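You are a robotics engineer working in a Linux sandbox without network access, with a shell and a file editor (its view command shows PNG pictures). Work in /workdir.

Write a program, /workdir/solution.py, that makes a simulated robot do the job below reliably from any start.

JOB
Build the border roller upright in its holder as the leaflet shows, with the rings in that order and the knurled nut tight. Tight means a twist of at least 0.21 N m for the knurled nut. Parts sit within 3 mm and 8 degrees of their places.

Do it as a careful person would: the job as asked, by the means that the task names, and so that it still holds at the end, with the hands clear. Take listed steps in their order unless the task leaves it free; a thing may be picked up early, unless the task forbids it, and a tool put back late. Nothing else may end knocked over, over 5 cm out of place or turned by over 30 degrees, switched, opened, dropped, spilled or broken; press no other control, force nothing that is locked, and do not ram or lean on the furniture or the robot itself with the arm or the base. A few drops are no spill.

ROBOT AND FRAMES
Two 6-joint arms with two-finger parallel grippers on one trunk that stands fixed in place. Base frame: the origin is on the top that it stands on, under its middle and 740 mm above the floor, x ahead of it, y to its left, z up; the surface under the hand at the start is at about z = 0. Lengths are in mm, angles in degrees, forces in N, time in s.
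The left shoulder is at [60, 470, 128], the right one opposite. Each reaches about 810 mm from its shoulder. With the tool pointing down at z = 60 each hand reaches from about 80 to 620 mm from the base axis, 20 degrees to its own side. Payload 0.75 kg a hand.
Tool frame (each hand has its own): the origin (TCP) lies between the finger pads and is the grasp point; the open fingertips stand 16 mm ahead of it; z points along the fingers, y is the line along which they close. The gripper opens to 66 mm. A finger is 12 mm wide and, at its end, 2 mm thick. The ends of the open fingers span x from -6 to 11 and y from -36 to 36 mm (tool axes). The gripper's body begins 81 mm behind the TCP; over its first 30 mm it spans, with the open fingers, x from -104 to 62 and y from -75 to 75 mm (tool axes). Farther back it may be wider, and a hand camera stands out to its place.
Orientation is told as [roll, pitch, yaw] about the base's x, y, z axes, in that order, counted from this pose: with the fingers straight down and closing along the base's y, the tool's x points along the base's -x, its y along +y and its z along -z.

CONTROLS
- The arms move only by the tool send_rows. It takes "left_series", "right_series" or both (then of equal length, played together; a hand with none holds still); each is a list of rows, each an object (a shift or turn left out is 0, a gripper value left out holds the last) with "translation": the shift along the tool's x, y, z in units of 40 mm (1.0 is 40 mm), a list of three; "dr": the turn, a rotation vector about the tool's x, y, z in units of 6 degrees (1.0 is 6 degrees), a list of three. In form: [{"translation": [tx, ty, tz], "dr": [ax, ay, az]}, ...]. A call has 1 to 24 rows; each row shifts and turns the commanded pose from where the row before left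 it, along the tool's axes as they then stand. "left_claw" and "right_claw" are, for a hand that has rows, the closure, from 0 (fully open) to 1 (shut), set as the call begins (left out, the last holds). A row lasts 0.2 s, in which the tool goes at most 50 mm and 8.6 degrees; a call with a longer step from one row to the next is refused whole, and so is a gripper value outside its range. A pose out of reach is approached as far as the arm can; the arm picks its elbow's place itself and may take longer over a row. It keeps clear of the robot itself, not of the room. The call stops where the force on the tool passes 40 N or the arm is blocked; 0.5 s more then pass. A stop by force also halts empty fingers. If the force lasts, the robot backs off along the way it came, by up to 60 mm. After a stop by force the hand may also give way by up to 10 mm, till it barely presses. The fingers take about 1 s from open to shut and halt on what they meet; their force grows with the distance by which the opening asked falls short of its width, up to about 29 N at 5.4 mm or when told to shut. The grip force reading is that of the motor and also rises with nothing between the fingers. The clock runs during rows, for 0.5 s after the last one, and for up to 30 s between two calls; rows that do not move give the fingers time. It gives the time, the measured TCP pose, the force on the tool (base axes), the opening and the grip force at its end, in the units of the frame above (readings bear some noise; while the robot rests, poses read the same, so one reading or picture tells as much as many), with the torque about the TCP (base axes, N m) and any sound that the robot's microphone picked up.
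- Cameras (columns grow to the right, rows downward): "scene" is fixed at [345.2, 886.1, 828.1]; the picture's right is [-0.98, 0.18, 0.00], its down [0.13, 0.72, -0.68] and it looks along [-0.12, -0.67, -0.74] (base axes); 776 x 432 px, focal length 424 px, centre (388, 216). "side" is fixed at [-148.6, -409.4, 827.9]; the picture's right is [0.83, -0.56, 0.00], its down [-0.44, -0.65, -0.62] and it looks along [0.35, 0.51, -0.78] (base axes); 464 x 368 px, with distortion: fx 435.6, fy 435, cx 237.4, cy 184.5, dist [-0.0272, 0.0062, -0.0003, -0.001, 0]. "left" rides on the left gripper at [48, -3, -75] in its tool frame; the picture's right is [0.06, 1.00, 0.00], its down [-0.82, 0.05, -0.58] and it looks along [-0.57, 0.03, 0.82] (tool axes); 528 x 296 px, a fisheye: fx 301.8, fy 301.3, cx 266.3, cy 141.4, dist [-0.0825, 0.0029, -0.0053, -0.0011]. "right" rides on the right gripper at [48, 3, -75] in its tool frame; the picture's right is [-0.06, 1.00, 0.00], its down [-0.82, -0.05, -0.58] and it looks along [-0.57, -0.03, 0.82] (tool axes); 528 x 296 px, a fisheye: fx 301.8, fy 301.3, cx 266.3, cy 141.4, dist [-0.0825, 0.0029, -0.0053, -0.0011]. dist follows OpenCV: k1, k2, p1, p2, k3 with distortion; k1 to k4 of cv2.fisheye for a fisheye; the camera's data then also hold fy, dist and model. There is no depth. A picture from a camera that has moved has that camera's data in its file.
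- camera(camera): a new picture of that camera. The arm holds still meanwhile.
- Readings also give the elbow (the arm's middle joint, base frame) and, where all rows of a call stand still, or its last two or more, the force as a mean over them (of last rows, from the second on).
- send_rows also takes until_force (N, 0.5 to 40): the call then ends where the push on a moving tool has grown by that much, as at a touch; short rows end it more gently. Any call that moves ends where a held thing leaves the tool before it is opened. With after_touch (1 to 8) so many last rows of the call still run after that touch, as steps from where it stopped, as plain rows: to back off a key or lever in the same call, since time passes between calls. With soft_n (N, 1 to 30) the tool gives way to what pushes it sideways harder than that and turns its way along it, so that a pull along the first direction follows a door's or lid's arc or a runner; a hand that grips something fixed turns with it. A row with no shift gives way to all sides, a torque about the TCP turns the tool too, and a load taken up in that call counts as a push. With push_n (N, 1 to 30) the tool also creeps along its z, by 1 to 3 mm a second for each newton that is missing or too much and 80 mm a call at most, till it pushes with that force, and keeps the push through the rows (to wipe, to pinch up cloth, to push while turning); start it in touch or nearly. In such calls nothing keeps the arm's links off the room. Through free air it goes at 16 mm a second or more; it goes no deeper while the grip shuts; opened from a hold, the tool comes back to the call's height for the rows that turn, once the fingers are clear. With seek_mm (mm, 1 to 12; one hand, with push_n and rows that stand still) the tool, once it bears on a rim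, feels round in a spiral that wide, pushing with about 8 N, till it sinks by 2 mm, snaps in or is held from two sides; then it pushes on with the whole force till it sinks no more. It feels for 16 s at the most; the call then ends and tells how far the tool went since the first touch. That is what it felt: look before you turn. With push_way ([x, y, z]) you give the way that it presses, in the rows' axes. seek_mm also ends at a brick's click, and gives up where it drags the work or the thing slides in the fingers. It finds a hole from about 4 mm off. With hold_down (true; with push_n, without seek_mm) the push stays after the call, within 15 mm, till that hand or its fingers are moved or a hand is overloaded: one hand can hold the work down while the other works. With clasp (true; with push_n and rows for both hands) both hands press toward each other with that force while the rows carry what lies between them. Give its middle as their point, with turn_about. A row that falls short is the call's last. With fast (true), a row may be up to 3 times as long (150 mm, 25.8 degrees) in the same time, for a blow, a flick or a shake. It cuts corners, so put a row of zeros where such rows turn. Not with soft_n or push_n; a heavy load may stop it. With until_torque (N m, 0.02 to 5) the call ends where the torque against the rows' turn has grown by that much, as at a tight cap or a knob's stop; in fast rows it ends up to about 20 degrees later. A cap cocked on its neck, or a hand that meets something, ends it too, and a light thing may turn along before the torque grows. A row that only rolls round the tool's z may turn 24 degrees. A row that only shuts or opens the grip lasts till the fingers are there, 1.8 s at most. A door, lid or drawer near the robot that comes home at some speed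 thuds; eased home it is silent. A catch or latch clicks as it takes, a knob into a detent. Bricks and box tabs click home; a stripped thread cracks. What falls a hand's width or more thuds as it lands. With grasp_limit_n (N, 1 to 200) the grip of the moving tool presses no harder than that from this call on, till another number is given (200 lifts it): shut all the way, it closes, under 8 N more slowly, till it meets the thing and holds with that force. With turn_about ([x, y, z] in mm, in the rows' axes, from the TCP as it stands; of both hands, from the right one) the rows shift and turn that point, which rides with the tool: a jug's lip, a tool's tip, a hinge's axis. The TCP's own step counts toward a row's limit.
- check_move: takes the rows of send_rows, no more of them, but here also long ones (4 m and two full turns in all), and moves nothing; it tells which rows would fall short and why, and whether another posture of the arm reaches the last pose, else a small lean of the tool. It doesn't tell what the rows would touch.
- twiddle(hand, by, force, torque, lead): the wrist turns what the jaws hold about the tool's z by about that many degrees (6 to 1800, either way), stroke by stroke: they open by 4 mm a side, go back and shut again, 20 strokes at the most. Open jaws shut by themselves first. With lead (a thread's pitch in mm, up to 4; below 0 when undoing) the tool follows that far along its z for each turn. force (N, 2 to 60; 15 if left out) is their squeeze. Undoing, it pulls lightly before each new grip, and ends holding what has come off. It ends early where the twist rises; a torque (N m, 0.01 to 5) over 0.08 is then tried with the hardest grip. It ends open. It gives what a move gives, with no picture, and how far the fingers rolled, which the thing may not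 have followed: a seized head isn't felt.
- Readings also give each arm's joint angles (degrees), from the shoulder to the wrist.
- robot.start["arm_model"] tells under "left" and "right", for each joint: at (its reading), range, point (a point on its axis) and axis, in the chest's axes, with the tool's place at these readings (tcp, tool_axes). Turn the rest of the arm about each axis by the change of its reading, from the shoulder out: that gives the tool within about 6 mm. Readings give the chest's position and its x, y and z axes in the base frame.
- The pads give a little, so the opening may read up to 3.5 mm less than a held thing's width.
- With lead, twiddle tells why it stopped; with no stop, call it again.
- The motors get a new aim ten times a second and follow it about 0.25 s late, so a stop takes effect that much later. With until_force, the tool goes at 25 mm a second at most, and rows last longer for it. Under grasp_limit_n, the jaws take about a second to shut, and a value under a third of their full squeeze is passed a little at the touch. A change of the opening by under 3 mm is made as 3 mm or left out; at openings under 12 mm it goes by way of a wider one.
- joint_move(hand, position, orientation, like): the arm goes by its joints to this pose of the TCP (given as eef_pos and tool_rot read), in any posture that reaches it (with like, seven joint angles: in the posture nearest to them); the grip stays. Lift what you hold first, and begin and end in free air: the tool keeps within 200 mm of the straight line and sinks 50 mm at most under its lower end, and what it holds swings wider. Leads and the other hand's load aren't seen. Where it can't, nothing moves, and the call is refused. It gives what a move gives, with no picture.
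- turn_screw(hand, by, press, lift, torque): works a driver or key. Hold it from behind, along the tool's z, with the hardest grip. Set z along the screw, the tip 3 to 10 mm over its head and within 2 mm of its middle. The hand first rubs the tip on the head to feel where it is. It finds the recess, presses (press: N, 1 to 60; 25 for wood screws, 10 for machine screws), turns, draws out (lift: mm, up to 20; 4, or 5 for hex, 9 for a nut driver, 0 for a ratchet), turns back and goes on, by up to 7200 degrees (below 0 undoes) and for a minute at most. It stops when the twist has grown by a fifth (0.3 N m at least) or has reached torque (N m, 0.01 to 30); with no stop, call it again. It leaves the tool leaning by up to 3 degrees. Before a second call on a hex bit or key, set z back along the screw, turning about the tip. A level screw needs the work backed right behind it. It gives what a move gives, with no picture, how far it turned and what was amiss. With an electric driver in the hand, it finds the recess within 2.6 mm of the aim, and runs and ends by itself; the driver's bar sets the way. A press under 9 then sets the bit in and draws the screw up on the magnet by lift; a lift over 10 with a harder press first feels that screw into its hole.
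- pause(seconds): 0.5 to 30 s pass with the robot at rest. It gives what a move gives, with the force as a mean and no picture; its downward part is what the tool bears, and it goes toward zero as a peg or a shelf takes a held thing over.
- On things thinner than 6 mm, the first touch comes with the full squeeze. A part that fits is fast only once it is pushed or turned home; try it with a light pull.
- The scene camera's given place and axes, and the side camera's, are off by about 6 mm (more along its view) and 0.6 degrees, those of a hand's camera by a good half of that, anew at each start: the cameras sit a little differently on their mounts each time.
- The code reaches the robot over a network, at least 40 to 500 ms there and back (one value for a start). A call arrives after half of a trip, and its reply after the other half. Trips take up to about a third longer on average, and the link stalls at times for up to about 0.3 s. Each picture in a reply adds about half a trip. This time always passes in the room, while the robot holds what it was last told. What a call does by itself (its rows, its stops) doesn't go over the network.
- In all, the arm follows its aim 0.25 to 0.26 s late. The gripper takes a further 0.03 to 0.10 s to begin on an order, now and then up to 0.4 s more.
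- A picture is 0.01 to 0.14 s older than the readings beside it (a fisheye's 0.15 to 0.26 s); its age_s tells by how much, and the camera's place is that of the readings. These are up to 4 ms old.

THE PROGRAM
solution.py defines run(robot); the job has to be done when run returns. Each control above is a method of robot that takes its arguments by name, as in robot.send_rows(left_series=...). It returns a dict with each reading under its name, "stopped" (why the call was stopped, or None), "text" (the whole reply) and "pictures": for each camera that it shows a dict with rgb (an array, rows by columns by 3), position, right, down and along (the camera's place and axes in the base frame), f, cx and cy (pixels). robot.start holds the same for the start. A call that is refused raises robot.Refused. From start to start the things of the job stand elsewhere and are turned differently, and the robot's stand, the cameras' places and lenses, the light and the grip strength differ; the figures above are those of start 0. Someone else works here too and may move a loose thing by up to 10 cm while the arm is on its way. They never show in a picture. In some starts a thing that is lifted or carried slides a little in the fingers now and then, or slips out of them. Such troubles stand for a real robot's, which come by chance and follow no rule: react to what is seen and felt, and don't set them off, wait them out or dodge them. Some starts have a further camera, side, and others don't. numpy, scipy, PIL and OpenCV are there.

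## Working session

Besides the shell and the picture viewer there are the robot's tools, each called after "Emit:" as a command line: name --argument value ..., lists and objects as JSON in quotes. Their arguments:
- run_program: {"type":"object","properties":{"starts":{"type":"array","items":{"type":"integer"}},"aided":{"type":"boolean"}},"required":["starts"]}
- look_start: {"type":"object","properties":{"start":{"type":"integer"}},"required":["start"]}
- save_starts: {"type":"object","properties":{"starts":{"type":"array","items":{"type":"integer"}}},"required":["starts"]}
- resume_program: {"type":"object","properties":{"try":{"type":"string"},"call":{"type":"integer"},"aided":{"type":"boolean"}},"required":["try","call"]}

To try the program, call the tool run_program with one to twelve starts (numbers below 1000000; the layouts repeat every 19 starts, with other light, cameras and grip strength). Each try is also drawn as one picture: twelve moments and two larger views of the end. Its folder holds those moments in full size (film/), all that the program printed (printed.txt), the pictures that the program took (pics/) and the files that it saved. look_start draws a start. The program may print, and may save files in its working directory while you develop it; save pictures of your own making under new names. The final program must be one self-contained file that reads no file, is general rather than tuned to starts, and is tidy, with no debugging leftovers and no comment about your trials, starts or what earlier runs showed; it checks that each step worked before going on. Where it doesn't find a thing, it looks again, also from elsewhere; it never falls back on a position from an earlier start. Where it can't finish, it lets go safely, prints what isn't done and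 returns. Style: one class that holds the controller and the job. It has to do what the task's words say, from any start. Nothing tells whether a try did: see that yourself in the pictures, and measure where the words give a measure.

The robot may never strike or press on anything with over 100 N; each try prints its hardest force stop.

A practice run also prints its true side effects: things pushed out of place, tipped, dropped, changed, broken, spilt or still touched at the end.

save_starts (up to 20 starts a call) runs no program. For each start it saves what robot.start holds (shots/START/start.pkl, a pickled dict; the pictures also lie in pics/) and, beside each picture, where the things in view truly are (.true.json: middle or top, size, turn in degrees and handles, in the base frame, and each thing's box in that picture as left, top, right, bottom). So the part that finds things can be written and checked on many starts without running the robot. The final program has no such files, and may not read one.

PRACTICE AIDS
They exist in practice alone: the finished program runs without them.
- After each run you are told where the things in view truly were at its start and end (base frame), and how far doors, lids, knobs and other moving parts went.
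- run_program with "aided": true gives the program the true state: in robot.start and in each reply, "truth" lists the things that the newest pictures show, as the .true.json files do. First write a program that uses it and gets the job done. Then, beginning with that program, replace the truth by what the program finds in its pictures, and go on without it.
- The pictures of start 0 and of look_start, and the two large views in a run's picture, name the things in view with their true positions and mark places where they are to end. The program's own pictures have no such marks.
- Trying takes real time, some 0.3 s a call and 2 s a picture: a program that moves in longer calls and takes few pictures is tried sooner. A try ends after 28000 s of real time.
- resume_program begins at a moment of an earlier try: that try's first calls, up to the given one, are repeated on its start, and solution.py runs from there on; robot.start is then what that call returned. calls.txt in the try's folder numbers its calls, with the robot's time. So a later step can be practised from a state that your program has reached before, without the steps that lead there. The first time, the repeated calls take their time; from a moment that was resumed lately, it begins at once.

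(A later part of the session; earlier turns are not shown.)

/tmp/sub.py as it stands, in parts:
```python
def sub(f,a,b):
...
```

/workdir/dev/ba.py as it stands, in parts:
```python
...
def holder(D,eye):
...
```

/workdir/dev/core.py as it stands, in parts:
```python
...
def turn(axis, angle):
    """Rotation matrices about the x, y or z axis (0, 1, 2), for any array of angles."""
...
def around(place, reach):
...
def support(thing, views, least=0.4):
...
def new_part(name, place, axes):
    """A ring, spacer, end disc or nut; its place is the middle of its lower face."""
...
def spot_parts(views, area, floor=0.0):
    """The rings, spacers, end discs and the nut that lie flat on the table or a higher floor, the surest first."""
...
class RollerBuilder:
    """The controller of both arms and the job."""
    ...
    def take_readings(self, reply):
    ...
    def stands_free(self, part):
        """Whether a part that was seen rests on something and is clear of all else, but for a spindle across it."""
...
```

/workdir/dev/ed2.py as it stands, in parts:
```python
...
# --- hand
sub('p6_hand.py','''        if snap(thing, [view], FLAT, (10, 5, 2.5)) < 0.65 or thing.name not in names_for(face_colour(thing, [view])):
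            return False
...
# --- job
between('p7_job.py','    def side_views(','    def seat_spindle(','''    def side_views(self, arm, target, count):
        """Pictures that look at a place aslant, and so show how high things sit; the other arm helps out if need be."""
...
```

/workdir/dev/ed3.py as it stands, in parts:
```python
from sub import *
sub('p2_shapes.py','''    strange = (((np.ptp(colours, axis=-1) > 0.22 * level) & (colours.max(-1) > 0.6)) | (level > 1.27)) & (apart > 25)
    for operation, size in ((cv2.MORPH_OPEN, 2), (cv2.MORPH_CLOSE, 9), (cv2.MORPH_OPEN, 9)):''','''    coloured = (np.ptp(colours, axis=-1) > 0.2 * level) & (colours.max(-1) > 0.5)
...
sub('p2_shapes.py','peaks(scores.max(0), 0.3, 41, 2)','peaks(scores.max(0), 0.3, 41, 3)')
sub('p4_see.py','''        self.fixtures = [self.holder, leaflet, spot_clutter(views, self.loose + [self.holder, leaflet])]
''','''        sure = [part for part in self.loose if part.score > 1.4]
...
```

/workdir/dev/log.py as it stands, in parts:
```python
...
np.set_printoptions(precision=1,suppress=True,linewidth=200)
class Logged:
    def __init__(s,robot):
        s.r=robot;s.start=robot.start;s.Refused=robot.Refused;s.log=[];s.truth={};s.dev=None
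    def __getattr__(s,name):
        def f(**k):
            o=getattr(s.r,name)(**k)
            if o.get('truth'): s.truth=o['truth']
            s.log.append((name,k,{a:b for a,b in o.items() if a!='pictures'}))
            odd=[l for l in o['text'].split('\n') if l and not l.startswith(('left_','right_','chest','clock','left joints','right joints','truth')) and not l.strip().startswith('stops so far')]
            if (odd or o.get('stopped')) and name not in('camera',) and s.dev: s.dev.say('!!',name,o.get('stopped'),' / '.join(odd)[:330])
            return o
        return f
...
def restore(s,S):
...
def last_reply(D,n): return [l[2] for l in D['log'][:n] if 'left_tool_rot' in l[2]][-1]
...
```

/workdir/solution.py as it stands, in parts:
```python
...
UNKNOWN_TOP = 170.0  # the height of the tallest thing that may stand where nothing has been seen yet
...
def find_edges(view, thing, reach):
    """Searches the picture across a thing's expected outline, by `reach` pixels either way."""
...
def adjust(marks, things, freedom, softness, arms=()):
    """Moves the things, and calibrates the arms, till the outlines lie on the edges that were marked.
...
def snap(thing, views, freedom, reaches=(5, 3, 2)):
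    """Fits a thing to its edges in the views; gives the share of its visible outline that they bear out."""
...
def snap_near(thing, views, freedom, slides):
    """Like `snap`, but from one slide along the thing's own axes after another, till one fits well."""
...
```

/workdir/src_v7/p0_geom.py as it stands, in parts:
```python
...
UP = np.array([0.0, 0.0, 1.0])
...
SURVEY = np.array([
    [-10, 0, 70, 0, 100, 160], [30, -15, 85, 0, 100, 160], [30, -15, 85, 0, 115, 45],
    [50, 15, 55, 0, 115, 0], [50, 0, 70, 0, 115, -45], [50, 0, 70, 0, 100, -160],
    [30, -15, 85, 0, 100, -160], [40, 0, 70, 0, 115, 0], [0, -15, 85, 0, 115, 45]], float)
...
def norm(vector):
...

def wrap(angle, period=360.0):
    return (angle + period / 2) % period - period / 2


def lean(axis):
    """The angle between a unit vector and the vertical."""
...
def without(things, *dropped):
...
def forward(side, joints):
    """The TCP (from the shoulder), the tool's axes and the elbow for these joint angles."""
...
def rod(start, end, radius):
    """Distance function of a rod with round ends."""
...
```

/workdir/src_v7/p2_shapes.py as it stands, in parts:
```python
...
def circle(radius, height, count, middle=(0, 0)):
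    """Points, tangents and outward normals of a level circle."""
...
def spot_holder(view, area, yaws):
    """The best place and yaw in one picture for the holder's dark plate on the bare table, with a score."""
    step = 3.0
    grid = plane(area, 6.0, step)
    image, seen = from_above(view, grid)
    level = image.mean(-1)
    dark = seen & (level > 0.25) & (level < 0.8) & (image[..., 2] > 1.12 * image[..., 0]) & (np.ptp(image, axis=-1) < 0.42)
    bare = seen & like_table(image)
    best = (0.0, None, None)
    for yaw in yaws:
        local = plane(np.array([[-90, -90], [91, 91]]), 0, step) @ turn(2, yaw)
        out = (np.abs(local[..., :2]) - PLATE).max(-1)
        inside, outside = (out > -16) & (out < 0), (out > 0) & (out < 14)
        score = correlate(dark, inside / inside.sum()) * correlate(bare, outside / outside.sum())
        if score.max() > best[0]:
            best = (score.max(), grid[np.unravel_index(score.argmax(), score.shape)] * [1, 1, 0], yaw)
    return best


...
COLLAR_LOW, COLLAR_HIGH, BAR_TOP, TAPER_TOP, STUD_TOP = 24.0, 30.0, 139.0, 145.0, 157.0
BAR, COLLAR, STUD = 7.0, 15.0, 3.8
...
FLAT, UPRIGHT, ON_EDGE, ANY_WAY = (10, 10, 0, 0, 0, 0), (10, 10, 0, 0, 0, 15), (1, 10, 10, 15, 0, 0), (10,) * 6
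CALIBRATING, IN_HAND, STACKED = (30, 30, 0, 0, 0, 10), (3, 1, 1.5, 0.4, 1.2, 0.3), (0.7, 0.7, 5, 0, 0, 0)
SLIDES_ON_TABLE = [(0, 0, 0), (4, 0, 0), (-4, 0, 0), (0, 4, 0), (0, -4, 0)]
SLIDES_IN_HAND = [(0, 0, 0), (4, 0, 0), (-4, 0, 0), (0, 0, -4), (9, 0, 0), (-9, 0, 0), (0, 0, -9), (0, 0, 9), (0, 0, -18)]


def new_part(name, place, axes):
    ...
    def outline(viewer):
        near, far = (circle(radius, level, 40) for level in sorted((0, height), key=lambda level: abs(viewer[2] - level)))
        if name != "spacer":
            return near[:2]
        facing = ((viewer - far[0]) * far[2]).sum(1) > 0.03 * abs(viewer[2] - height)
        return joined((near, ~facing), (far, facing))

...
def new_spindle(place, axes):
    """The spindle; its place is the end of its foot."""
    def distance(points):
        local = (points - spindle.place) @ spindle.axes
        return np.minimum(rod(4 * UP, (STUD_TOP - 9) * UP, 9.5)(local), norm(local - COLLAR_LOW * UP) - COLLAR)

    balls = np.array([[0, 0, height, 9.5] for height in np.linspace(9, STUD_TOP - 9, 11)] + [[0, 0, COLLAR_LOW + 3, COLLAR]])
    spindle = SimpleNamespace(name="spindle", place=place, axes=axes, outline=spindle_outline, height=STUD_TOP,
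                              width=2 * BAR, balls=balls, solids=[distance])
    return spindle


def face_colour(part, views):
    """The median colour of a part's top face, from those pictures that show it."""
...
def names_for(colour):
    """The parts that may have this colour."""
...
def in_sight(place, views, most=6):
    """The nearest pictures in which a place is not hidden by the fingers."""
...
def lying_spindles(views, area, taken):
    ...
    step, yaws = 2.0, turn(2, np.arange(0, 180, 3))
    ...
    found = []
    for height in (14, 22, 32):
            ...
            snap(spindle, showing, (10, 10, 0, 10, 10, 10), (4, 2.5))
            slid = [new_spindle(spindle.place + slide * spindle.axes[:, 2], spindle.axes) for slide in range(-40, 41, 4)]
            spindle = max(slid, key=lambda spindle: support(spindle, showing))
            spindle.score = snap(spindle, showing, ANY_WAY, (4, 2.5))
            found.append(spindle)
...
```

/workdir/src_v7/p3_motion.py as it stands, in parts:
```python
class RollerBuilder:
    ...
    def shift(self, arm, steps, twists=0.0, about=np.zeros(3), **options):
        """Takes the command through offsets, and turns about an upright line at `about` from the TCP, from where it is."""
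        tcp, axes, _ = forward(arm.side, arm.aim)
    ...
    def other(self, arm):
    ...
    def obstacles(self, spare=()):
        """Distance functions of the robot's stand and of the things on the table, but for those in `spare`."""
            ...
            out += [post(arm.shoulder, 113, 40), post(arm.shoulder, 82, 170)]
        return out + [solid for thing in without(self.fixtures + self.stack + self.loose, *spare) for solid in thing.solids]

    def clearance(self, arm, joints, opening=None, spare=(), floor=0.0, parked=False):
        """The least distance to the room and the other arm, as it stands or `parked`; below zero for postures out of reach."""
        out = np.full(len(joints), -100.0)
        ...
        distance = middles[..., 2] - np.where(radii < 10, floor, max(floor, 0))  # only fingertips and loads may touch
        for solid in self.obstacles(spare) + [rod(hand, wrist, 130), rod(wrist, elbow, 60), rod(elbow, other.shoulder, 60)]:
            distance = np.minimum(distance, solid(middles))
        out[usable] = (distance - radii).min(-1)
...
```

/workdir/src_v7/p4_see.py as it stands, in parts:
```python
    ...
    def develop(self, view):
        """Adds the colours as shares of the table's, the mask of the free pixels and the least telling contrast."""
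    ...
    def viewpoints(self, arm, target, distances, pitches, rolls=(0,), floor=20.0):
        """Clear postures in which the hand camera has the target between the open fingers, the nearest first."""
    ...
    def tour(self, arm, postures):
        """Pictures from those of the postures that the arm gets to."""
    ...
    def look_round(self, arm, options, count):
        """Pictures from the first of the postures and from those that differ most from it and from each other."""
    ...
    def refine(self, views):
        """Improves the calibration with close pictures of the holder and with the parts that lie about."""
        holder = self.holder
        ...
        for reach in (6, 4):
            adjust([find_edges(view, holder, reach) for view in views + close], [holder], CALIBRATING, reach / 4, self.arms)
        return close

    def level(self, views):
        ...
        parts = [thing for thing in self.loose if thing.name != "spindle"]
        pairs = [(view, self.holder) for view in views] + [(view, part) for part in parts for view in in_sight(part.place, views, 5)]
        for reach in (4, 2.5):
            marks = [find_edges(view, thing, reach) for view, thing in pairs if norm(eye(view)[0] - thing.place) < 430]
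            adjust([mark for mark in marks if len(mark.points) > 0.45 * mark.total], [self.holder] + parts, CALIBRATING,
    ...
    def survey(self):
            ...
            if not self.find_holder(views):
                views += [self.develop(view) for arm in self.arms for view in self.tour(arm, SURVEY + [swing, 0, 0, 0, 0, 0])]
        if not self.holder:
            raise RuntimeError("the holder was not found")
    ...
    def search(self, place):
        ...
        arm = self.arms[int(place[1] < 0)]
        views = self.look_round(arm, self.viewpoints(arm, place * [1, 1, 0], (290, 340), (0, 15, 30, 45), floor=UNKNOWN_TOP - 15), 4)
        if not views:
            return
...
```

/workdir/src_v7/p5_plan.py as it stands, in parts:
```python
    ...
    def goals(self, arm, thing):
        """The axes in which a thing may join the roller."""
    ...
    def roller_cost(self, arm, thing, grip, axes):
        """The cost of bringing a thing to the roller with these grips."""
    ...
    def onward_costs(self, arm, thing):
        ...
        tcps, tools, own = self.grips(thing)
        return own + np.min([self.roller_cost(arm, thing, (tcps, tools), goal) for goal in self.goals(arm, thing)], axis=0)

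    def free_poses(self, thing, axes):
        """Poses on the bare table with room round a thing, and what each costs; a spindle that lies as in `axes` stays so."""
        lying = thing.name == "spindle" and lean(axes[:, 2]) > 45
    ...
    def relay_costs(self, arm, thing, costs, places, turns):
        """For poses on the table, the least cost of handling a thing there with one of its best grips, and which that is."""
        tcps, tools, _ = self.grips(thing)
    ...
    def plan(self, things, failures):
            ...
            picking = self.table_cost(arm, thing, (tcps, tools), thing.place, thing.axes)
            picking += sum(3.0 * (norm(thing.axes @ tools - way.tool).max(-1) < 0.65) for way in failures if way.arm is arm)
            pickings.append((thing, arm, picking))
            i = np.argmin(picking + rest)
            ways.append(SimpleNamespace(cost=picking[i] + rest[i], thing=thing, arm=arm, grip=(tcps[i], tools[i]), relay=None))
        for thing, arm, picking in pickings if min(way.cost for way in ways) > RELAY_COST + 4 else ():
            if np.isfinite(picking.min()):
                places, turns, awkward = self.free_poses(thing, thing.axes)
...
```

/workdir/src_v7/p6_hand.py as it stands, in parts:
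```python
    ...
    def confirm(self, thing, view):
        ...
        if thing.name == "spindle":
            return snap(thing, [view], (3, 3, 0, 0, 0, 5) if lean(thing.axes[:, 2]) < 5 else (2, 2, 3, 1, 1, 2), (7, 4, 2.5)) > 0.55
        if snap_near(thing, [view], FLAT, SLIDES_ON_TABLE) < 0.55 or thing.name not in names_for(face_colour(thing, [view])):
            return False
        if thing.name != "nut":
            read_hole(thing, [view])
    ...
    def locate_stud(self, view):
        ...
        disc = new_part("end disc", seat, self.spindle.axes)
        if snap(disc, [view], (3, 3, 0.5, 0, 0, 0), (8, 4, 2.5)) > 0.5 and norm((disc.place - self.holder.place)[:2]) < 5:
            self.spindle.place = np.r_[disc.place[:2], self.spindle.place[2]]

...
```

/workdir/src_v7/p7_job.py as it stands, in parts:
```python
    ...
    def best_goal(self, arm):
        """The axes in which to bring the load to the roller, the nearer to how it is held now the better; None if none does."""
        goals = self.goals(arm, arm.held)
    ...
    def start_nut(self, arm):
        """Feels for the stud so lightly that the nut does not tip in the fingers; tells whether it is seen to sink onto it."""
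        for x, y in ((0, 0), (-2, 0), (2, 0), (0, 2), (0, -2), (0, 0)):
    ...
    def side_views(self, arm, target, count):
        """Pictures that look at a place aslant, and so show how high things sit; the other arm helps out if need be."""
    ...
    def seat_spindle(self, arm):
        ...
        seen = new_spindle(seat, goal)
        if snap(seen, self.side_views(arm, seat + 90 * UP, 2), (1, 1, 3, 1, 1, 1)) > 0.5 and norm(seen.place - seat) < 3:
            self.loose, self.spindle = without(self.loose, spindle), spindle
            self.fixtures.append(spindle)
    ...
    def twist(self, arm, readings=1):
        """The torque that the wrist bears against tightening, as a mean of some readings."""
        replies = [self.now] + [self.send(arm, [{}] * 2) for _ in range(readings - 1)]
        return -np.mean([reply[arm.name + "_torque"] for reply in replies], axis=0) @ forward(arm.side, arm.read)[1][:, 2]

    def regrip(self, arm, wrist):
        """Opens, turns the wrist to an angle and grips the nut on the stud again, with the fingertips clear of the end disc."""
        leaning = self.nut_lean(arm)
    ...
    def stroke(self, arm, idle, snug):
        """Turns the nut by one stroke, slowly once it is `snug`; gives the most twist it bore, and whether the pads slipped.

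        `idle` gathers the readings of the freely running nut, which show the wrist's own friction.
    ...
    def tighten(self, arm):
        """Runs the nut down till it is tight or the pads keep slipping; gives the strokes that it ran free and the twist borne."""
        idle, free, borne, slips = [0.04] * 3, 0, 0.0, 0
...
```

```bash
cd /workdir/dev; cat > e8.py <<'E'
from sub import *
sub('p0_geom.py','''def wrap(angle, period=360.0):
    return (angle + period / 2) % period - period / 2


''','')
s=open('log.py').read()
if 'def wrap' not in s: open('log.py','w').write(s.replace('class Logged:','def wrap(angle,period=360.0): return (angle+period/2)%period-period/2\nclass Logged:',1))
f='p2_shapes.py'
sub(f,'''    dark = seen & (level > 0.25) & (level < 0.8) & (image[..., 2] > 1.12 * image[..., 0]) & (np.ptp(image, axis=-1) < 0.42)
''','''    bluish = (image[..., 2] > 1.12 * image[..., 0]) & (np.ptp(image, axis=-1) < 0.42)
    dark = seen & (level > 0.25) & (level < 0.8) & bluish
''')
sub(f,'''SLIDES_IN_HAND = [(0, 0, 0), (4, 0, 0), (-4, 0, 0), (0, 0, -4), (9, 0, 0), (-9, 0, 0), (0, 0, -9), (0, 0, 9), (0, 0, -18)]
''','''SLIDES_IN_HAND = [(0, 0, 0), (4, 0, 0), (-4, 0, 0), (0, 0, -4), (9, 0, 0), (-9, 0, 0), (0, 0, -9), (0, 0, 9),
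                  (0, 0, -18)]
''')
sub(f,'''        near, far = (circle(radius, level, 40) for level in sorted((0, height), key=lambda level: abs(viewer[2] - level)))
''','''        levels = sorted((0, height), key=lambda level: abs(viewer[2] - level))
        near, far = (circle(radius, level, 40) for level in levels)
''')
sub(f,'''    balls = np.array([[0, 0, height, 9.5] for height in np.linspace(9, STUD_TOP - 9, 11)] + [[0, 0, COLLAR_LOW + 3, COLLAR]])
''','''    balls = np.array([[0, 0, height, 9.5] for height in np.linspace(9, STUD_TOP - 9, 11)]
                     + [[0, 0, COLLAR_LOW + 3, COLLAR]])
''')
sub(f,'''            slid = [new_spindle(spindle.place + slide * spindle.axes[:, 2], spindle.axes) for slide in range(-40, 41, 4)]
''','''            slid = [new_spindle(spindle.place + slide * spindle.axes[:, 2], spindle.axes)
                    for slide in range(-40, 41, 4)]
''')
f='p3_motion.py'
sub(f,'''"""Takes the command through offsets, and turns about an upright line at `about` from the TCP, from where it is."""''',
 '''"""Takes the command on through offsets, and through turns about an upright line at `about` from the TCP."""''')
sub(f,'''        return out + [solid for thing in without(self.fixtures + self.stack + self.loose, *spare) for solid in thing.solids]
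''','''        things = without(self.fixtures + self.stack + self.loose, *spare)
        return out + [solid for thing in things for solid in thing.solids]
''')
sub(f,'''"""The least distance to the room and the other arm, as it stands or `parked`; below zero for postures out of reach."""''',
 '''"""The least distance to the room and the other arm, as it stands or `parked`; below zero out of reach."""''')
sub(f,'''        for solid in self.obstacles(spare) + [rod(hand, wrist, 130), rod(wrist, elbow, 60), rod(elbow, other.shoulder, 60)]:
''','''        links = [rod(hand, wrist, 130), rod(wrist, elbow, 60), rod(elbow, other.shoulder, 60)]
        for solid in self.obstacles(spare) + links:
''')
f='p4_see.py'
sub(f,'''"""Improves the calibration with close pictures of the holder and with the parts that lie about."""''',
 '''"""Improves the calibration with close pictures of the holder, and gives those pictures."""''')
sub(f,'''            adjust([find_edges(view, holder, reach) for view in views + close], [holder], CALIBRATING, reach / 4, self.arms)
''','''            marks = [find_edges(view, holder, reach) for view in views + close]
            adjust(marks, [holder], CALIBRATING, reach / 4, self.arms)
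''')
sub(f,'''        pairs = [(view, self.holder) for view in views] + [(view, part) for part in parts for view in in_sight(part.place, views, 5)]
''','''        pairs = [(view, self.holder) for view in views]
        pairs += [(view, part) for part in parts for view in in_sight(part.place, views, 5)]
''')
sub(f,'''                views += [self.develop(view) for arm in self.arms for view in self.tour(arm, SURVEY + [swing, 0, 0, 0, 0, 0])]
''','''                postures = SURVEY + [swing, 0, 0, 0, 0, 0]
                views += [self.develop(view) for arm in self.arms for view in self.tour(arm, postures)]
''')
sub(f,'''        views = self.look_round(arm, self.viewpoints(arm, place * [1, 1, 0], (290, 340), (0, 15, 30, 45), floor=UNKNOWN_TOP - 15), 4)
''','''        options = self.viewpoints(arm, place * [1, 1, 0], (290, 340), (0, 15, 30, 45), floor=UNKNOWN_TOP - 15)
        views = self.look_round(arm, options, 4)
''')
f='p5_plan.py'
sub(f,'''        return own + np.min([self.roller_cost(arm, thing, (tcps, tools), goal) for goal in self.goals(arm, thing)], axis=0)
''','''        costs = [self.roller_cost(arm, thing, (tcps, tools), goal) for goal in self.goals(arm, thing)]
        return own + np.min(costs, axis=0)
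''')
sub(f,'''"""Poses on the bare table with room round a thing, and what each costs; a spindle that lies as in `axes` stays so."""''',
 '''"""Poses on the bare table with room round a thing, and their costs; a spindle lying as in `axes` stays so."""''')
sub(f,'''"""For poses on the table, the least cost of handling a thing there with one of its best grips, and which that is."""''',
 '''"""For poses on the table, the least cost of handling a thing there with one of its best grips, and which."""''')
sub(f,'''            picking += sum(3.0 * (norm(thing.axes @ tools - way.tool).max(-1) < 0.65) for way in failures if way.arm is arm)
''','''            picking += sum(3.0 * (norm(thing.axes @ tools - way.tool).max(-1) < 0.65)
                           for way in failures if way.arm is arm)
''')
sub(f,'''            ways.append(SimpleNamespace(cost=picking[i] + rest[i], thing=thing, arm=arm, grip=(tcps[i], tools[i]), relay=None))
''','''            ways.append(SimpleNamespace(cost=picking[i] + rest[i], thing=thing, arm=arm, grip=(tcps[i], tools[i]),
                                        relay=None))
''')
f='p6_hand.py'
sub(f,'''            return snap(thing, [view], (3, 3, 0, 0, 0, 5) if lean(thing.axes[:, 2]) < 5 else (2, 2, 3, 1, 1, 2), (7, 4, 2.5)) > 0.55
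        if snap_near(thing, [view], FLAT, SLIDES_ON_TABLE) < 0.55 or thing.name not in names_for(face_colour(thing, [view])):
            return False
''','''            freedom = (3, 3, 0, 0, 0, 5) if lean(thing.axes[:, 2]) < 5 else (2, 2, 3, 1, 1, 2)
            return snap(thing, [view], freedom, (7, 4, 2.5)) > 0.55
        score = snap_near(thing, [view], FLAT, SLIDES_ON_TABLE)
        if score < 0.55 or thing.name not in names_for(face_colour(thing, [view])):
            return False
''')
sub(f,'''        if snap(disc, [view], (3, 3, 0.5, 0, 0, 0), (8, 4, 2.5)) > 0.5 and norm((disc.place - self.holder.place)[:2]) < 5:
''','''        score = snap(disc, [view], (3, 3, 0.5, 0, 0, 0), (8, 4, 2.5))
        if score > 0.5 and norm((disc.place - self.holder.place)[:2]) < 5:
''')
f='p7_job.py'
sub(f,'''"""The axes in which to bring the load to the roller, the nearer to how it is held now the better; None if none does."""''',
 '''"""The axes in which to bring the load to the roller, best near how it is held now; None if none does."""''')
sub(f,'''"""Feels for the stud so lightly that the nut does not tip in the fingers; tells whether it is seen to sink onto it."""''',
 '''"""Feels for the stud so lightly that the nut does not tip; tells whether it is seen to sink onto it."""''')
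sub(f,'''        if snap(seen, self.side_views(arm, seat + 90 * UP, 2), (1, 1, 3, 1, 1, 1)) > 0.5 and norm(seen.place - seat) < 3:
''','''        score = snap(seen, self.side_views(arm, seat + 90 * UP, 2), (1, 1, 3, 1, 1, 1))
        if score > 0.5 and norm(seen.place - seat) < 3:
''')
sub(f,'''        return -np.mean([reply[arm.name + "_torque"] for reply in replies], axis=0) @ forward(arm.side, arm.read)[1][:, 2]
''','''        torque = np.mean([reply[arm.name + "_torque"] for reply in replies], axis=0)
        return -torque @ forward(arm.side, arm.read)[1][:, 2]
''')
sub(f,'''"""Opens, turns the wrist to an angle and grips the nut on the stud again, with the fingertips clear of the end disc."""''',
 '''"""Opens, turns the wrist to an angle and grips the nut again, with the fingertips clear of the end disc."""''')
sub(f,'''"""Turns the nut by one stroke, slowly once it is `snug`; gives the most twist it bore, and whether the pads slipped.
''','''"""Turns the nut by a stroke, slowly once `snug`; gives the most twist it bore, and whether the pads slipped.
''')
sub(f,'''"""Runs the nut down till it is tight or the pads keep slipping; gives the strokes that it ran free and the twist borne."""''',
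 '''"""Runs the nut down till it is tight or the pads keep slipping; gives its free strokes and the most twist."""''')
E
python3 e8.py && python3 build.py && awk 'length>120' ../solution.py | wc -l; python3 build.py t10.py
```

```text
1732 lines
0
1864 lines
```

Emit:
run_program --starts '[48,49,50,51,52,53]' --aided true

```text
start 48: the program ran to its end; ended at 1418 s after 722 calls; force stops 0; side effects: none; picture: runs/031_start48/film.png
truly, at the start (base frame, mm): spindle middle [544.0, 226.0, 79.0], turned 119.0 degrees; end disc middle [461.0, -341.0, 5.0], turned -123.0 degrees; dot ring middle [250.0, 300.0, 8.0], turned 91.0 degrees; spacer middle [403.0, -54.0, 5.0], turned 88.0 degrees; diamond ring middle [323.0, -155.0, 8.0], turned 157.0 degrees; spacer middle [407.0, -153.0, 5.0], turned 39.0 degrees; bar ring middle [246.0, 76.0, 8.0], turned 174.0 degrees; spacer middle [378.0, 300.0, 5.0], turned -125.0 degrees; cross ring middle [175.0, 171.0, 8.0], turned 157.0 degrees; end disc middle [199.0, -68.0, 5.0], turned -50.0 degrees; knurled nut middle [287.0, -260.0, 6.0], turned -42.0 degrees; spindle block middle [410.0, 150.0, 16.0], turned -90.0 degrees; leaflet middle [630.0, -71.0, 133.0], turned -83.0 degrees
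truly, at the end (base frame, mm): spindle middle [330.0, 0.0, 89.0], turned 90.0 degrees; end disc middle [330.0, 0.0, 45.0], turned 0.0 degrees; dot ring middle [330.0, 0.0, 58.0], turned -180.0 degrees; spacer middle [330.0, 1.0, 122.0], turned 0.0 degrees; diamond ring middle [330.0, 1.0, 84.0], turned 90.0 degrees; spacer middle [330.0, 1.0, 71.0], turned 90.0 degrees; bar ring middle [330.0, 1.0, 110.0], turned -90.0 degrees; spacer middle [330.0, 1.0, 97.0], turned 90.0 degrees; cross ring middle [330.0, 1.0, 135.0], turned 89.0 degrees; end disc middle [330.0, 0.0, 148.0], turned -89.0 degrees; knurled nut middle [329.0, -147.0, 16.0], turned 142.0 degrees
Stopped: the nut is out of reach. Not done: nut.

start 49: the program ran to its end; ended at 1170 s after 731 calls; force stops 0; side effects: none; picture: runs/031_start49/film.png
truly, at the start (base frame, mm): spindle middle [218.0, 251.0, 79.0], turned -52.0 degrees; end disc middle [270.0, 78.0, 5.0], turned 80.0 degrees; dot ring middle [297.0, 202.0, 8.0], turned 148.0 degrees; spacer middle [281.0, 1.0, 5.0], turned -88.0 degrees; diamond ring middle [190.0, -90.0, 8.0], turned 100.0 degrees; spacer middle [109.0, 195.0, 5.0], turned 176.0 degrees; bar ring middle [324.0, -214.0, 8.0], turned -11.0 degrees; spacer middle [234.0, 399.0, 5.0], turned 169.0 degrees; cross ring middle [62.0, 111.0, 8.0], turned 158.0 degrees; end disc middle [126.0, 18.0, 5.0], turned -160.0 degrees; knurled nut middle [198.0, -218.0, 6.0], turned 174.0 degrees; leaflet middle [480.0, 105.0, 133.0], turned -90.0 degrees; spindle block middle [260.0, 300.0, 16.0], turned -90.0 degrees; sealed dye bottle middle [550.0, -250.0, 55.0], turned -93.0 degrees; sealed dye bottle middle [538.0, -315.0, 55.0], turned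 -92.0 degrees; sealed dye bottle middle [550.0, -380.0, 55.0], turned -84.0 degrees
truly, at the end (base frame, mm): spindle middle [180.0, 150.0, 89.0], turned -93.0 degrees; end disc middle [180.0, 150.0, 45.0], turned 87.0 degrees; dot ring middle [180.0, 150.0, 58.0], turned 86.0 degrees; spacer middle [180.0, 150.0, 71.0], turned -94.0 degrees; diamond ring middle [180.0, 150.0, 84.0], turned 86.0 degrees; spacer middle [180.0, 150.0, 97.0], turned 176.0 degrees; bar ring middle [180.0, 150.0, 110.0], turned 89.0 degrees; spacer middle [180.0, 150.0, 123.0], turned 85.0 degrees; cross ring middle [180.0, 150.0, 136.0], turned 175.0 degrees; end disc middle [180.0, 150.0, 149.0], turned 175.0 degrees; knurled nut middle [180.0, 150.0, 160.0], turned -7.0 degrees; spindle block middle [259.0, 301.0, 16.0], turned -90.0 degrees; sealed dye bottle middle [538.0, -445.0, 55.0], turned -99.0 degrees; sealed dye bottle middle [550.0, -380.0, 55.0], turned -84.0 degrees; sealed dye bottle middle [538.0, -315.0, 55.0], turned -92.0 degrees; striped fabric bolt middle [520.0, 650.0, 25.0], turned 2.0 degrees

start 50: the program ran to its end; ended at 1674 s after 861 calls; force stops 0; side effects: none; picture: runs/031_start50/film.png
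truly, at the start (base frame, mm): spindle middle [132.0, 182.0, 79.0], turned 32.0 degrees; end disc middle [107.0, -285.0, 5.0], turned -111.0 degrees; dot ring middle [304.0, 61.0, 8.0], turned 80.0 degrees; spacer middle [247.0, -394.0, 5.0], turned 78.0 degrees; diamond ring middle [268.0, -205.0, 8.0], turned 72.0 degrees; spacer middle [434.0, -62.0, 5.0], turned -120.0 degrees; bar ring middle [555.0, -345.0, 8.0], turned -16.0 degrees; spacer middle [110.0, -56.0, 5.0], turned -61.0 degrees; cross ring middle [305.0, 292.0, 8.0], turned -29.0 degrees; end disc middle [232.0, -74.0, 5.0], turned -28.0 degrees; knurled nut middle [339.0, -177.0, 6.0], turned -93.0 degrees; spindle block middle [410.0, 50.0, 16.0], turned -90.0 degrees; leaflet middle [583.0, -40.0, 133.0], turned -88.0 degrees
truly, at the end (base frame, mm): spindle middle [330.0, -100.0, 89.0], turned 88.0 degrees; end disc middle [330.0, -100.0, 148.0], turned 176.0 degrees; dot ring middle [330.0, -100.0, 58.0], turned -4.0 degrees; spacer middle [330.0, -100.0, 122.0], turned 176.0 degrees; diamond ring middle [330.0, -100.0, 84.0], turned 86.0 degrees; spacer middle [330.0, -100.0, 71.0], turned -94.0 degrees; bar ring middle [330.0, -100.0, 109.0], turned 177.0 degrees; spacer middle [330.0, -100.0, 97.0], turned -94.0 degrees; cross ring middle [330.0, -100.0, 135.0], turned 175.0 degrees; end disc middle [330.0, -100.0, 45.0], turned -94.0 degrees; knurled nut middle [330.0, -100.0, 160.0], turned 30.0 degrees

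start 51: the program ran to its end; ended at 1338 s after 728 calls; force stops 0; side effects: none; picture: runs/031_start51/film.png
truly, at the start (base frame, mm): spindle middle [261.0, 235.0, 79.0], turned -137.0 degrees; end disc middle [267.0, -29.0, 5.0], turned 19.0 degrees; dot ring middle [212.0, 356.0, 8.0], turned 178.0 degrees; spacer middle [164.0, 5.0, 5.0], turned -69.0 degrees; diamond ring middle [498.0, -138.0, 8.0], turned -27.0 degrees; spacer middle [485.0, 356.0, 5.0], turned 115.0 degrees; bar ring middle [104.0, -194.0, 8.0], turned -37.0 degrees; spacer middle [359.0, 533.0, 5.0], turned -73.0 degrees; cross ring middle [401.0, 118.0, 8.0], turned 31.0 degrees; end disc middle [330.0, -110.0, 5.0], turned -83.0 degrees; knurled nut middle [359.0, -217.0, 6.0], turned 1.0 degrees; spindle block middle [410.0, 250.0, 16.0], turned -90.0 degrees; leaflet middle [639.0, 130.0, 133.0], turned -88.0 degrees
truly, at the end (base frame, mm): spindle middle [330.0, 100.0, 89.0], turned 177.0 degrees; end disc middle [330.0, 100.0, 45.0], turned -4.0 degrees; dot ring middle [330.0, 100.0, 58.0], turned 86.0 degrees; spacer middle [330.0, 100.0, 71.0], turned -94.0 degrees; diamond ring middle [330.0, 100.0, 84.0], turned -94.0 degrees; spacer middle [330.0, 100.0, 123.0], turned -94.0 degrees; bar ring middle [330.0, 100.0, 110.0], turned 176.0 degrees; spacer middle [330.0, 100.0, 97.0], turned -94.0 degrees; cross ring middle [330.0, 100.0, 136.0], turned -4.0 degrees; end disc middle [330.0, 100.0, 149.0], turned -4.0 degrees; knurled nut middle [330.0, 100.0, 160.0], turned 35.0 degrees; spindle block middle [410.0, 250.0, 16.0], turned -90.0 degrees

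start 52: the program ran to its end; ended at 1283 s after 813 calls; force stops 0; side effects: none; picture: runs/031_start52/film.png
truly, at the start (base frame, mm): spindle middle [116.0, 115.0, 79.0], turned -113.0 degrees; end disc middle [247.0, -185.0, 5.0], turned 89.0 degrees; dot ring middle [460.0, 235.0, 8.0], turned 159.0 degrees; spacer middle [441.0, -435.0, 5.0], turned -17.0 degrees; diamond ring middle [252.0, -363.0, 8.0], turned 71.0 degrees; spacer middle [156.0, 271.0, 5.0], turned 139.0 degrees; bar ring middle [333.0, -264.0, 8.0], turned 85.0 degrees; spacer middle [370.0, 273.0, 5.0], turned 164.0 degrees; cross ring middle [177.0, -92.0, 8.0], turned -125.0 degrees; end disc middle [42.0, -243.0, 5.0], turned -100.0 degrees; knurled nut middle [347.0, -366.0, 6.0], turned 113.0 degrees; striped fabric bolt middle [620.0, 450.0, 25.0], turned 2.0 degrees; leaflet middle [575.0, -131.0, 133.0], turned -94.0 degrees; sealed dye bottle middle [650.0, -450.0, 55.0], turned -93.0 degrees; sealed dye bottle middle [638.0, -515.0, 55.0], turned -92.0 degrees; sealed dye bottle middle [650.0, -580.0, 55.0], turned -84.0 degrees
truly, at the end (base frame, mm): spindle middle [280.0, -50.0, 89.0], turned 177.0 degrees; end disc middle [280.0, -50.0, 45.0], turned 86.0 degrees; dot ring middle [280.0, -50.0, 58.0], turned 176.0 degrees; spacer middle [280.0, -50.0, 71.0], turned 86.0 degrees; diamond ring middle [280.0, -50.0, 84.0], turned 176.0 degrees; spacer middle [280.0, -50.0, 122.0], turned 178.0 degrees; bar ring middle [280.0, -50.0, 110.0], turned -5.0 degrees; spacer middle [280.0, -50.0, 97.0], turned -95.0 degrees; cross ring middle [280.0, -50.0, 135.0], turned -94.0 degrees; end disc middle [280.0, -50.0, 148.0], turned 177.0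 degrees; knurled nut middle [280.0, -50.0, 160.0], turned -68.0 degrees

start 53: the program ran to its end; ended at 3179 s after 1381 calls; force stops 0; side effects: none; picture: runs/031_start53/film.png
truly, at the start (base frame, mm): spindle middle [343.0, -85.0, 79.0], turned 5.0 degrees; end disc middle [139.0, -38.0, 5.0], turned 13.0 degrees; dot ring middle [268.0, 329.0, 8.0], turned -163.0 degrees; spacer middle [348.0, -146.0, 5.0], turned 56.0 degrees; diamond ring middle [172.0, -235.0, 8.0], turned 65.0 degrees; spacer middle [146.0, 278.0, 5.0], turned -153.0 degrees; bar ring middle [339.0, 68.0, 8.0], turned -90.0 degrees; spacer middle [199.0, 476.0, 5.0], turned -99.0 degrees; cross ring middle [184.0, 171.0, 8.0], turned -119.0 degrees; end disc middle [325.0, -300.0, 5.0], turned -3.0 degrees; knurled nut middle [268.0, -94.0, 6.0], turned 88.0 degrees; leaflet middle [520.0, -27.0, 133.0], turned -96.0 degrees; spindle block middle [310.0, 200.0, 16.0], turned -90.0 degrees; sealed dye bottle middle [600.0, -350.0, 55.0], turned -93.0 degrees
truly, at the end (base frame, mm): spindle middle [230.0, 50.0, 89.0], turned 0.0 degrees; end disc middle [230.0, 50.0, 45.0], turned -1.0 degrees; dot ring middle [230.0, 50.0, 58.0], turned -90.0 degrees; spacer middle [230.0, 50.0, 97.0], turned -180.0 degrees; diamond ring middle [230.0, 50.0, 84.0], turned 1.0 degrees; spacer middle [230.0, 50.0, 71.0], turned -179.0 degrees; bar ring middle [216.0, 173.0, 20.0], turned 30.0 degrees; spacer middle [199.0, 476.0, 5.0], turned -99.0 degrees; cross ring middle [183.0, 171.0, 8.0], turned -118.0 degrees; end disc middle [325.0, -300.0, 5.0], turned -3.0 degrees; knurled nut middle [268.0, -94.0, 6.0], turned 88.0 degrees; spindle block middle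 [310.0, 199.0, 16.0], turned -90.0 degrees; sealed dye bottle middle [588.0, -415.0, 55.0], turned -92.0 degrees; striped fabric bolt middle [570.0, 550.0, 25.0], turned 2.0 degrees; sealed dye bottle middle [588.0, -545.0, 55.0], turned -99.0 degrees
Stopped: the yellow ring would not go on. Not done: yellow ring, spacer, green ring, end disc, nut.
```

```bash
cd /workdir; ls runs | tail -8; wc -l solution.py; grep -A40 "DROP nut" runs/031_start48/notes.txt | cut -c1-170 | head -24; echo ....; grep -A60 "DROP yellow" runs/031_start53/notes.txt | cut -c1-190 | head -50
```

```text
029_start71
030_start68
031_start48
031_start49
031_start50
031_start51
031_start52
031_start53
1863 solution.py
[525|93]      DROP nut [ 334.  -133.8  143.6] holder [325.7   3.1   0. ]
[526|93]      !! send_rows None heard: thud
[529|93]     travel FAILED right [51.2 15.3 82.5 -0.4 81.2 17.9] [  61.    41.5   33.7   -0.6  102.  -149.5]
[529|93]    hover False [51.2 15.3 82.5 -0.4 81.2 17.9]
[529|93]   start_nut False [   8.2 -135.5  -22.8]
[529|93]  screw_on False
[545|97]   search [ 334.  -132.3  144.2] (nut)
[545|97]      truth ((knurled nut,[ 329. -147.   16.],90))
[545|97]  empty_hand None
[545|97]  plan [ 328.8 -140.6   20.2] inf 3.3s
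[560|101]  search [ 430. -110.    0.] (nut)
[560|101]     truth ((knurled nut,[ 329. -147.   16.],90))
[575|105]  search [ 190. -110.    0.] (nut)
[575|105]     truth ((knurled nut,[ 329. -147.   16.],90))
[589|109]  search [ 430. -330.    0.] (nut)
[589|109]     truth ((knurled nut,[ 329. -147.   16.],90))
[605|113]  search [ 190. -330.    0.] (nut)
[605|113]     truth ((knurled nut,[ 329. -147.   16.],90))
[618|117]  search [430. 110.   0.] (nut)
[618|117]     truth ((knurled nut,[ 329. -147.   16.],90))
[633|121]  search [190. 110.   0.] (nut)
[633|121]     truth ((knurled nut,[ 329. -147.   16.],90))
[646|125]  search [ 430. -560.    0.] (nut)
[646|125]     truth ((knurled nut,[ 329. -147.   16.],90))
....
[398|80]     DROP yellow ring [250.   50.4 198.5] holder [231.2  51.4   0. ]
[399|80]     !! send_rows None heard: thud
[402|80]    travel FAILED left [64.8 20.5 62.7  1.7 96.2 95.7] [66.6 18.5 71.7  2.  89.5 97.5]
[402|80]   hover False [64.8 20.5 62.7  1.7 96.2 95.7]
[431|88]    height_over_stack None views 8 TRUE-EST [-14. 123. -90.] dyaw 30 tilt 149/0.0
[445|92]    search [248.5  50.2 206.5] (end disc,nut,green ring,spacer,yellow ring)
[445|92]       truth ((bar ring,[216. 173.  20.],149))
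[445|92]   check_stack False
[445|92]  thread False
[445|92]  plan [216.7 175.3   0. ] 1.08 0.5s left lean 0.00 relay None
[449|93]   confirm False 0.33 [ 0.7 -1.2  0. ] TRUE-EST [-0.2  0.3 12. ] dyaw 7 tilt 149/0.0
[462|97]   search [216.7 175.3   0. ] (end disc,nut,green ring,spacer,yellow ring)
[462|97]      truth ((bar ring,[216. 173.  20.],149))
[462|97]  pick False
[462|97]  plan [216.9 173.3   0. ] 2.25 0.6s left lean 0.00 relay None
[465|98]   confirm False 0.47 [0.1 0.4 0. ] TRUE-EST [ 0.2  0.7 12. ] dyaw 2 tilt 149/0.0
[479|102]   search [216.9 173.3   0. ] (end disc,nut,green ring,spacer,yellow ring)
[479|102]      truth ((bar ring,[216. 173.  20.],149))
[479|102]  pick False
[479|102]  plan [217.2 174.3   0. ] 3.90 0.6s left lean 0.00 relay None
[483|103]   confirm False 0.35 [ 0.1 -0.4  0. ] TRUE-EST [-0.1  0.5 12. ] dyaw 6 tilt 149/0.0
[497|107]   search [217.2 174.3   0. ] (end disc,nut,green ring,spacer,yellow ring)
[497|107]      truth ((bar ring,[216. 173.  20.],149))
[497|107]  pick False
[512|111]  search [190. 110.   0.] (end disc,nut,green ring,spacer,yellow ring)
[512|111]     truth ((bar ring,[216. 173.  20.],149))
[527|115]  search [190. 330.   0.] (end disc,nut,green ring,spacer,yellow ring)
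[527|115]     truth ((bar ring,[216. 173.  20.],149))
[541|119]  search [430. 110.   0.] (end disc,nut,green ring,spacer,yellow ring)
[541|119]     truth ((bar ring,[216. 173.  20.],149))
[556|123]  search [430. 330.   0.] (end disc,nut,green ring,spacer,yellow ring)
[556|123]     truth ((bar ring,[216. 173.  20.],149))
[571|127]  search [ 190. -110.    0.] (end disc,nut,green ring,spacer,yellow ring)
[571|127]     truth ((bar ring,[216. 173.  20.],149))
[585|131]  search [ 430. -110.    0.] (end disc,nut,green ring,spacer,yellow ring)
[585|131]     truth ((bar ring,[216. 173.  20.],149))
[599|135]  search [190. 560.   0.] (end disc,nut,green ring,spacer,yellow ring)
[599|135]     truth ((bar ring,[216. 173.  20.],149))
[614|139]  search [430. 560.   0.] (end disc,nut,green ring,spacer,yellow ring)
[614|139]     truth ((bar ring,[216. 173.  20.],149))
[630|143]  search [ 190. -330.    0.] (end disc,nut,green ring,spacer,yellow ring)
[630|143]     truth ((bar ring,[216. 173.  20.],149))
[644|147]  search [ 430. -330.    0.] (end disc,nut,green ring,spacer,yellow ring)
[644|147]     truth ((bar ring,[216. 173.  20.],149))
[658|151]  search [ 190. -560.    0.] (end disc,nut,green ring,spacer,yellow ring)
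[658|151]     truth ((bar ring,[216. 173.  20.],149))
[672|155]  search [ 430. -560.    0.] (end disc,nut,green ring,spacer,yellow ring)
[672|155]     truth ((bar ring,[216. 173.  20.],149))
[672|155]  plan [216.7 174.6   0. ] 5.78 0.4s left lean 0.00 relay None
[677|156]   confirm False 0.45 [0.3 1.4 0. ] TRUE-EST [ 0.2 -1.5 12. ] dyaw 3 tilt 149/0.0
```

View /workdir/runs/031_start53/film.png

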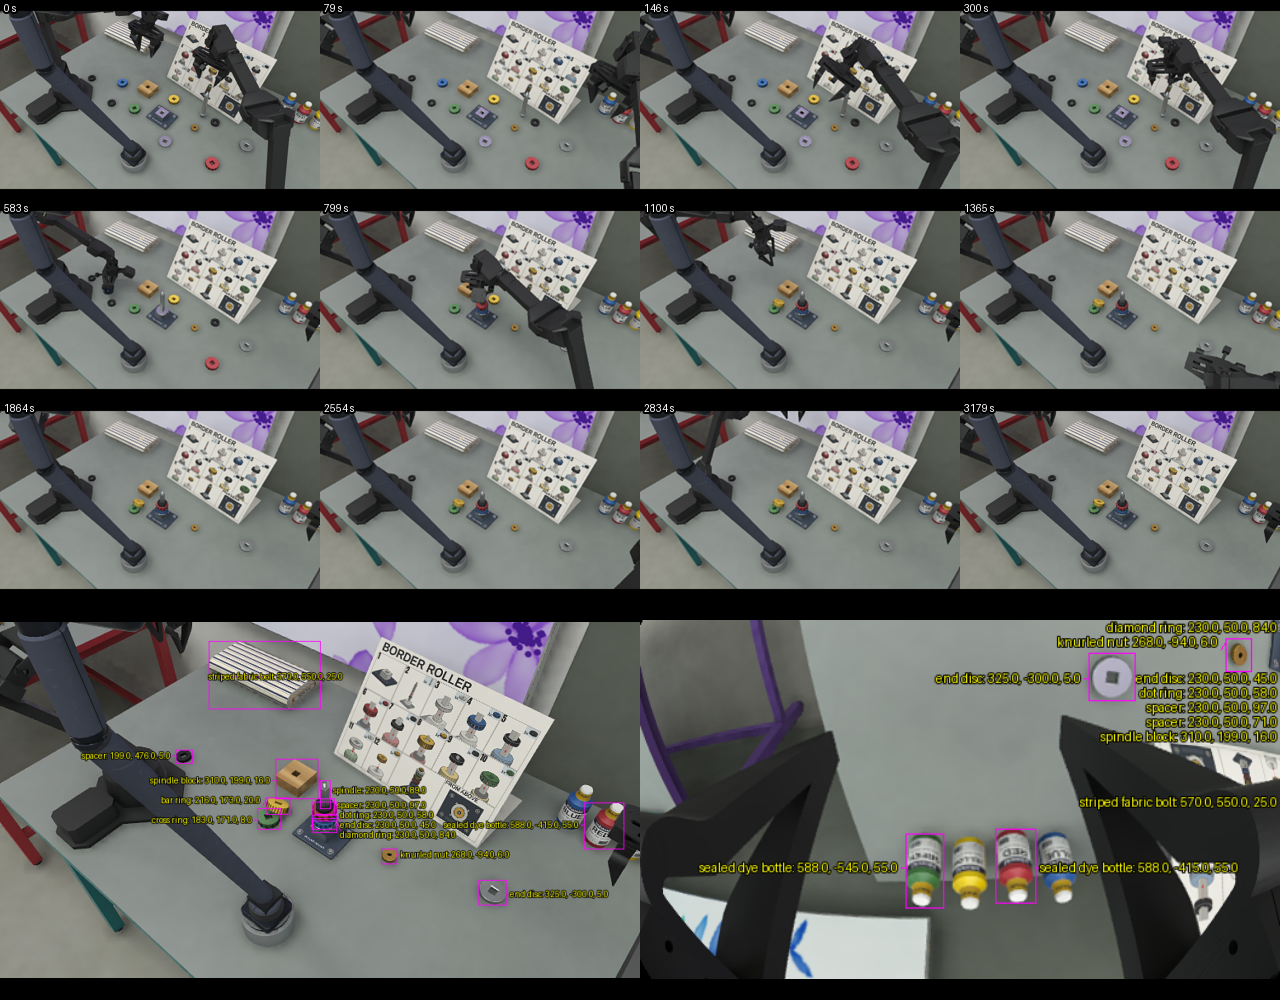

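```bash
cd /workdir/dev; cat > y2lib.py <<'E'
import pickle,sys,re,numpy as np
exec(open('core.py').read());exec(open('log.py').read())
def load(run): return pickle.load(open(f'/workdir/runs/{run}/data.pkl','rb'))
def builder(D,call):
    class R: start=D['start'];Refused=Exception
    b=RollerBuilder(R());restore(b,D['states'][max(k for k in D['states'] if k<=call)]);b.take_readings(last_reply(D,call));return b
def views_of(b,D,lo,hi):
    out=[]
    for s in D['shots'][lo:hi]:
        arm=b.arms[s['hand']=='right'];arm.fit=s['fit']
        out.append(b.develop(SimpleNamespace(arm=arm,read=s['read'],opening=s['now'][s['hand']+'_opening'],rgb=s['pic']['rgb'])))
    return out
def searches(run):
    for l in open(f'/workdir/runs/{run}/notes.txt'):
        m=re.match(r'\[(\d+)\|(\d+)\] +search \[([^\]]*)\]',l)
        if m: yield int(m[1]),int(m[2]),np.array(m[3].split(),float)
E
cat > y2.py <<'E'
exec(open('y2lib.py').read())
ASKEW=(10,10,10,15,15,0)
def tip(part,views):
    fits=[]
    for yaw in range(0,360,60):
        axes=turn(2,yaw)@turn(1,22)
        p=new_part(part.name,part.place+10*UP-part.height*(axes[:,2]-UP),axes)
        fits.append((snap(p,views,ASKEW,(6,4,2.5)),p))
    return max(fits,key=lambda f:f[0])
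for run in sys.argv[1:]:
    D=load(run);n=0
    for call,shot,place in searches(run):
        b=builder(D,call);V=views_of(b,D,shot-4,shot)
        P=spot_parts(V,around(place,190),0)
        for p in P:
            sh=in_sight(p.place,V);f=support(p,sh)
            if f<0.9:
                s,q=tip(p,sh)
                print(run,call,p.name,p.place,'free',b.stands_free(p),'views',len(sh),'flat %.2f tilt %.2f lean %.0f'%(f,s,lean(q.axes[:,2])),q.place+q.axes[:,2]*q.height/2)
        n+=1
        if n>=7: break
E
(for r in 031_start53 031_start48 031_start50 029_start65; do python3 y2.py $r > /tmp/y2_$r.txt 2>&1 & done; wait); cat /tmp/y2_*.txt | cut -c1-150 | head -70; nproc
```

```text
031_start48 204 end disc [265.7 -56.3   0. ] free True views 4 flat 0.63 tilt 1.00 lean 11 [266.5 -56.8  10.3]
031_start48 296 end disc [265.7 -56.4   0. ] free False views 3 flat 0.76 tilt 1.00 lean 11 [267.2 -57.1  10. ]
031_start50 276 red ring [ 275.  -201.2    0. ] free False views 4 flat 0.78 tilt 0.81 lean 1 [ 275.1 -201.2    8.1]
031_start53 204 red ring [ 173.8 -229.6    0. ] free False views 1 flat 0.82 tilt 1.00 lean 17 [ 173.  -233.5   15.7]
031_start53 445 yellow ring [216.7 175.3   0. ] free True views 4 flat 0.53 tilt 1.00 lean 30 [215.7 174.1  19.2]
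031_start53 462 yellow ring [216.9 173.3   0. ] free True views 4 flat 0.57 tilt 0.99 lean 29 [215.9 173.8  19.6]
031_start53 462 green ring [183.  171.3   0. ] free False views 4 flat 0.73 tilt 0.75 lean 2 [183.2 171.3   8.4]
031_start53 479 yellow ring [217.2 174.3   0. ] free True views 4 flat 0.56 tilt 0.97 lean 29 [215.8 174.   19.1]
031_start53 479 green ring [183.2 171.4   0. ] free False views 4 flat 0.73 tilt 0.74 lean 1 [183.2 171.4   7.7]
031_start53 497 yellow ring [216.7 174.5   0. ] free True views 4 flat 0.57 tilt 0.99 lean 30 [215.9 173.9  19.5]
031_start53 497 green ring [182.7 171.3   0. ] free False views 4 flat 0.72 tilt 0.74 lean 5 [182.5 171.7   7.4]
031_start53 512 yellow ring [216.6 173.9   0. ] free True views 4 flat 0.59 tilt 1.00 lean 29 [215.9 173.9  19.1]
031_start53 512 green ring [182.4 170.8   0. ] free False views 4 flat 0.78 tilt 0.79 lean 4 [182.4 171.2   7.4]
2
```

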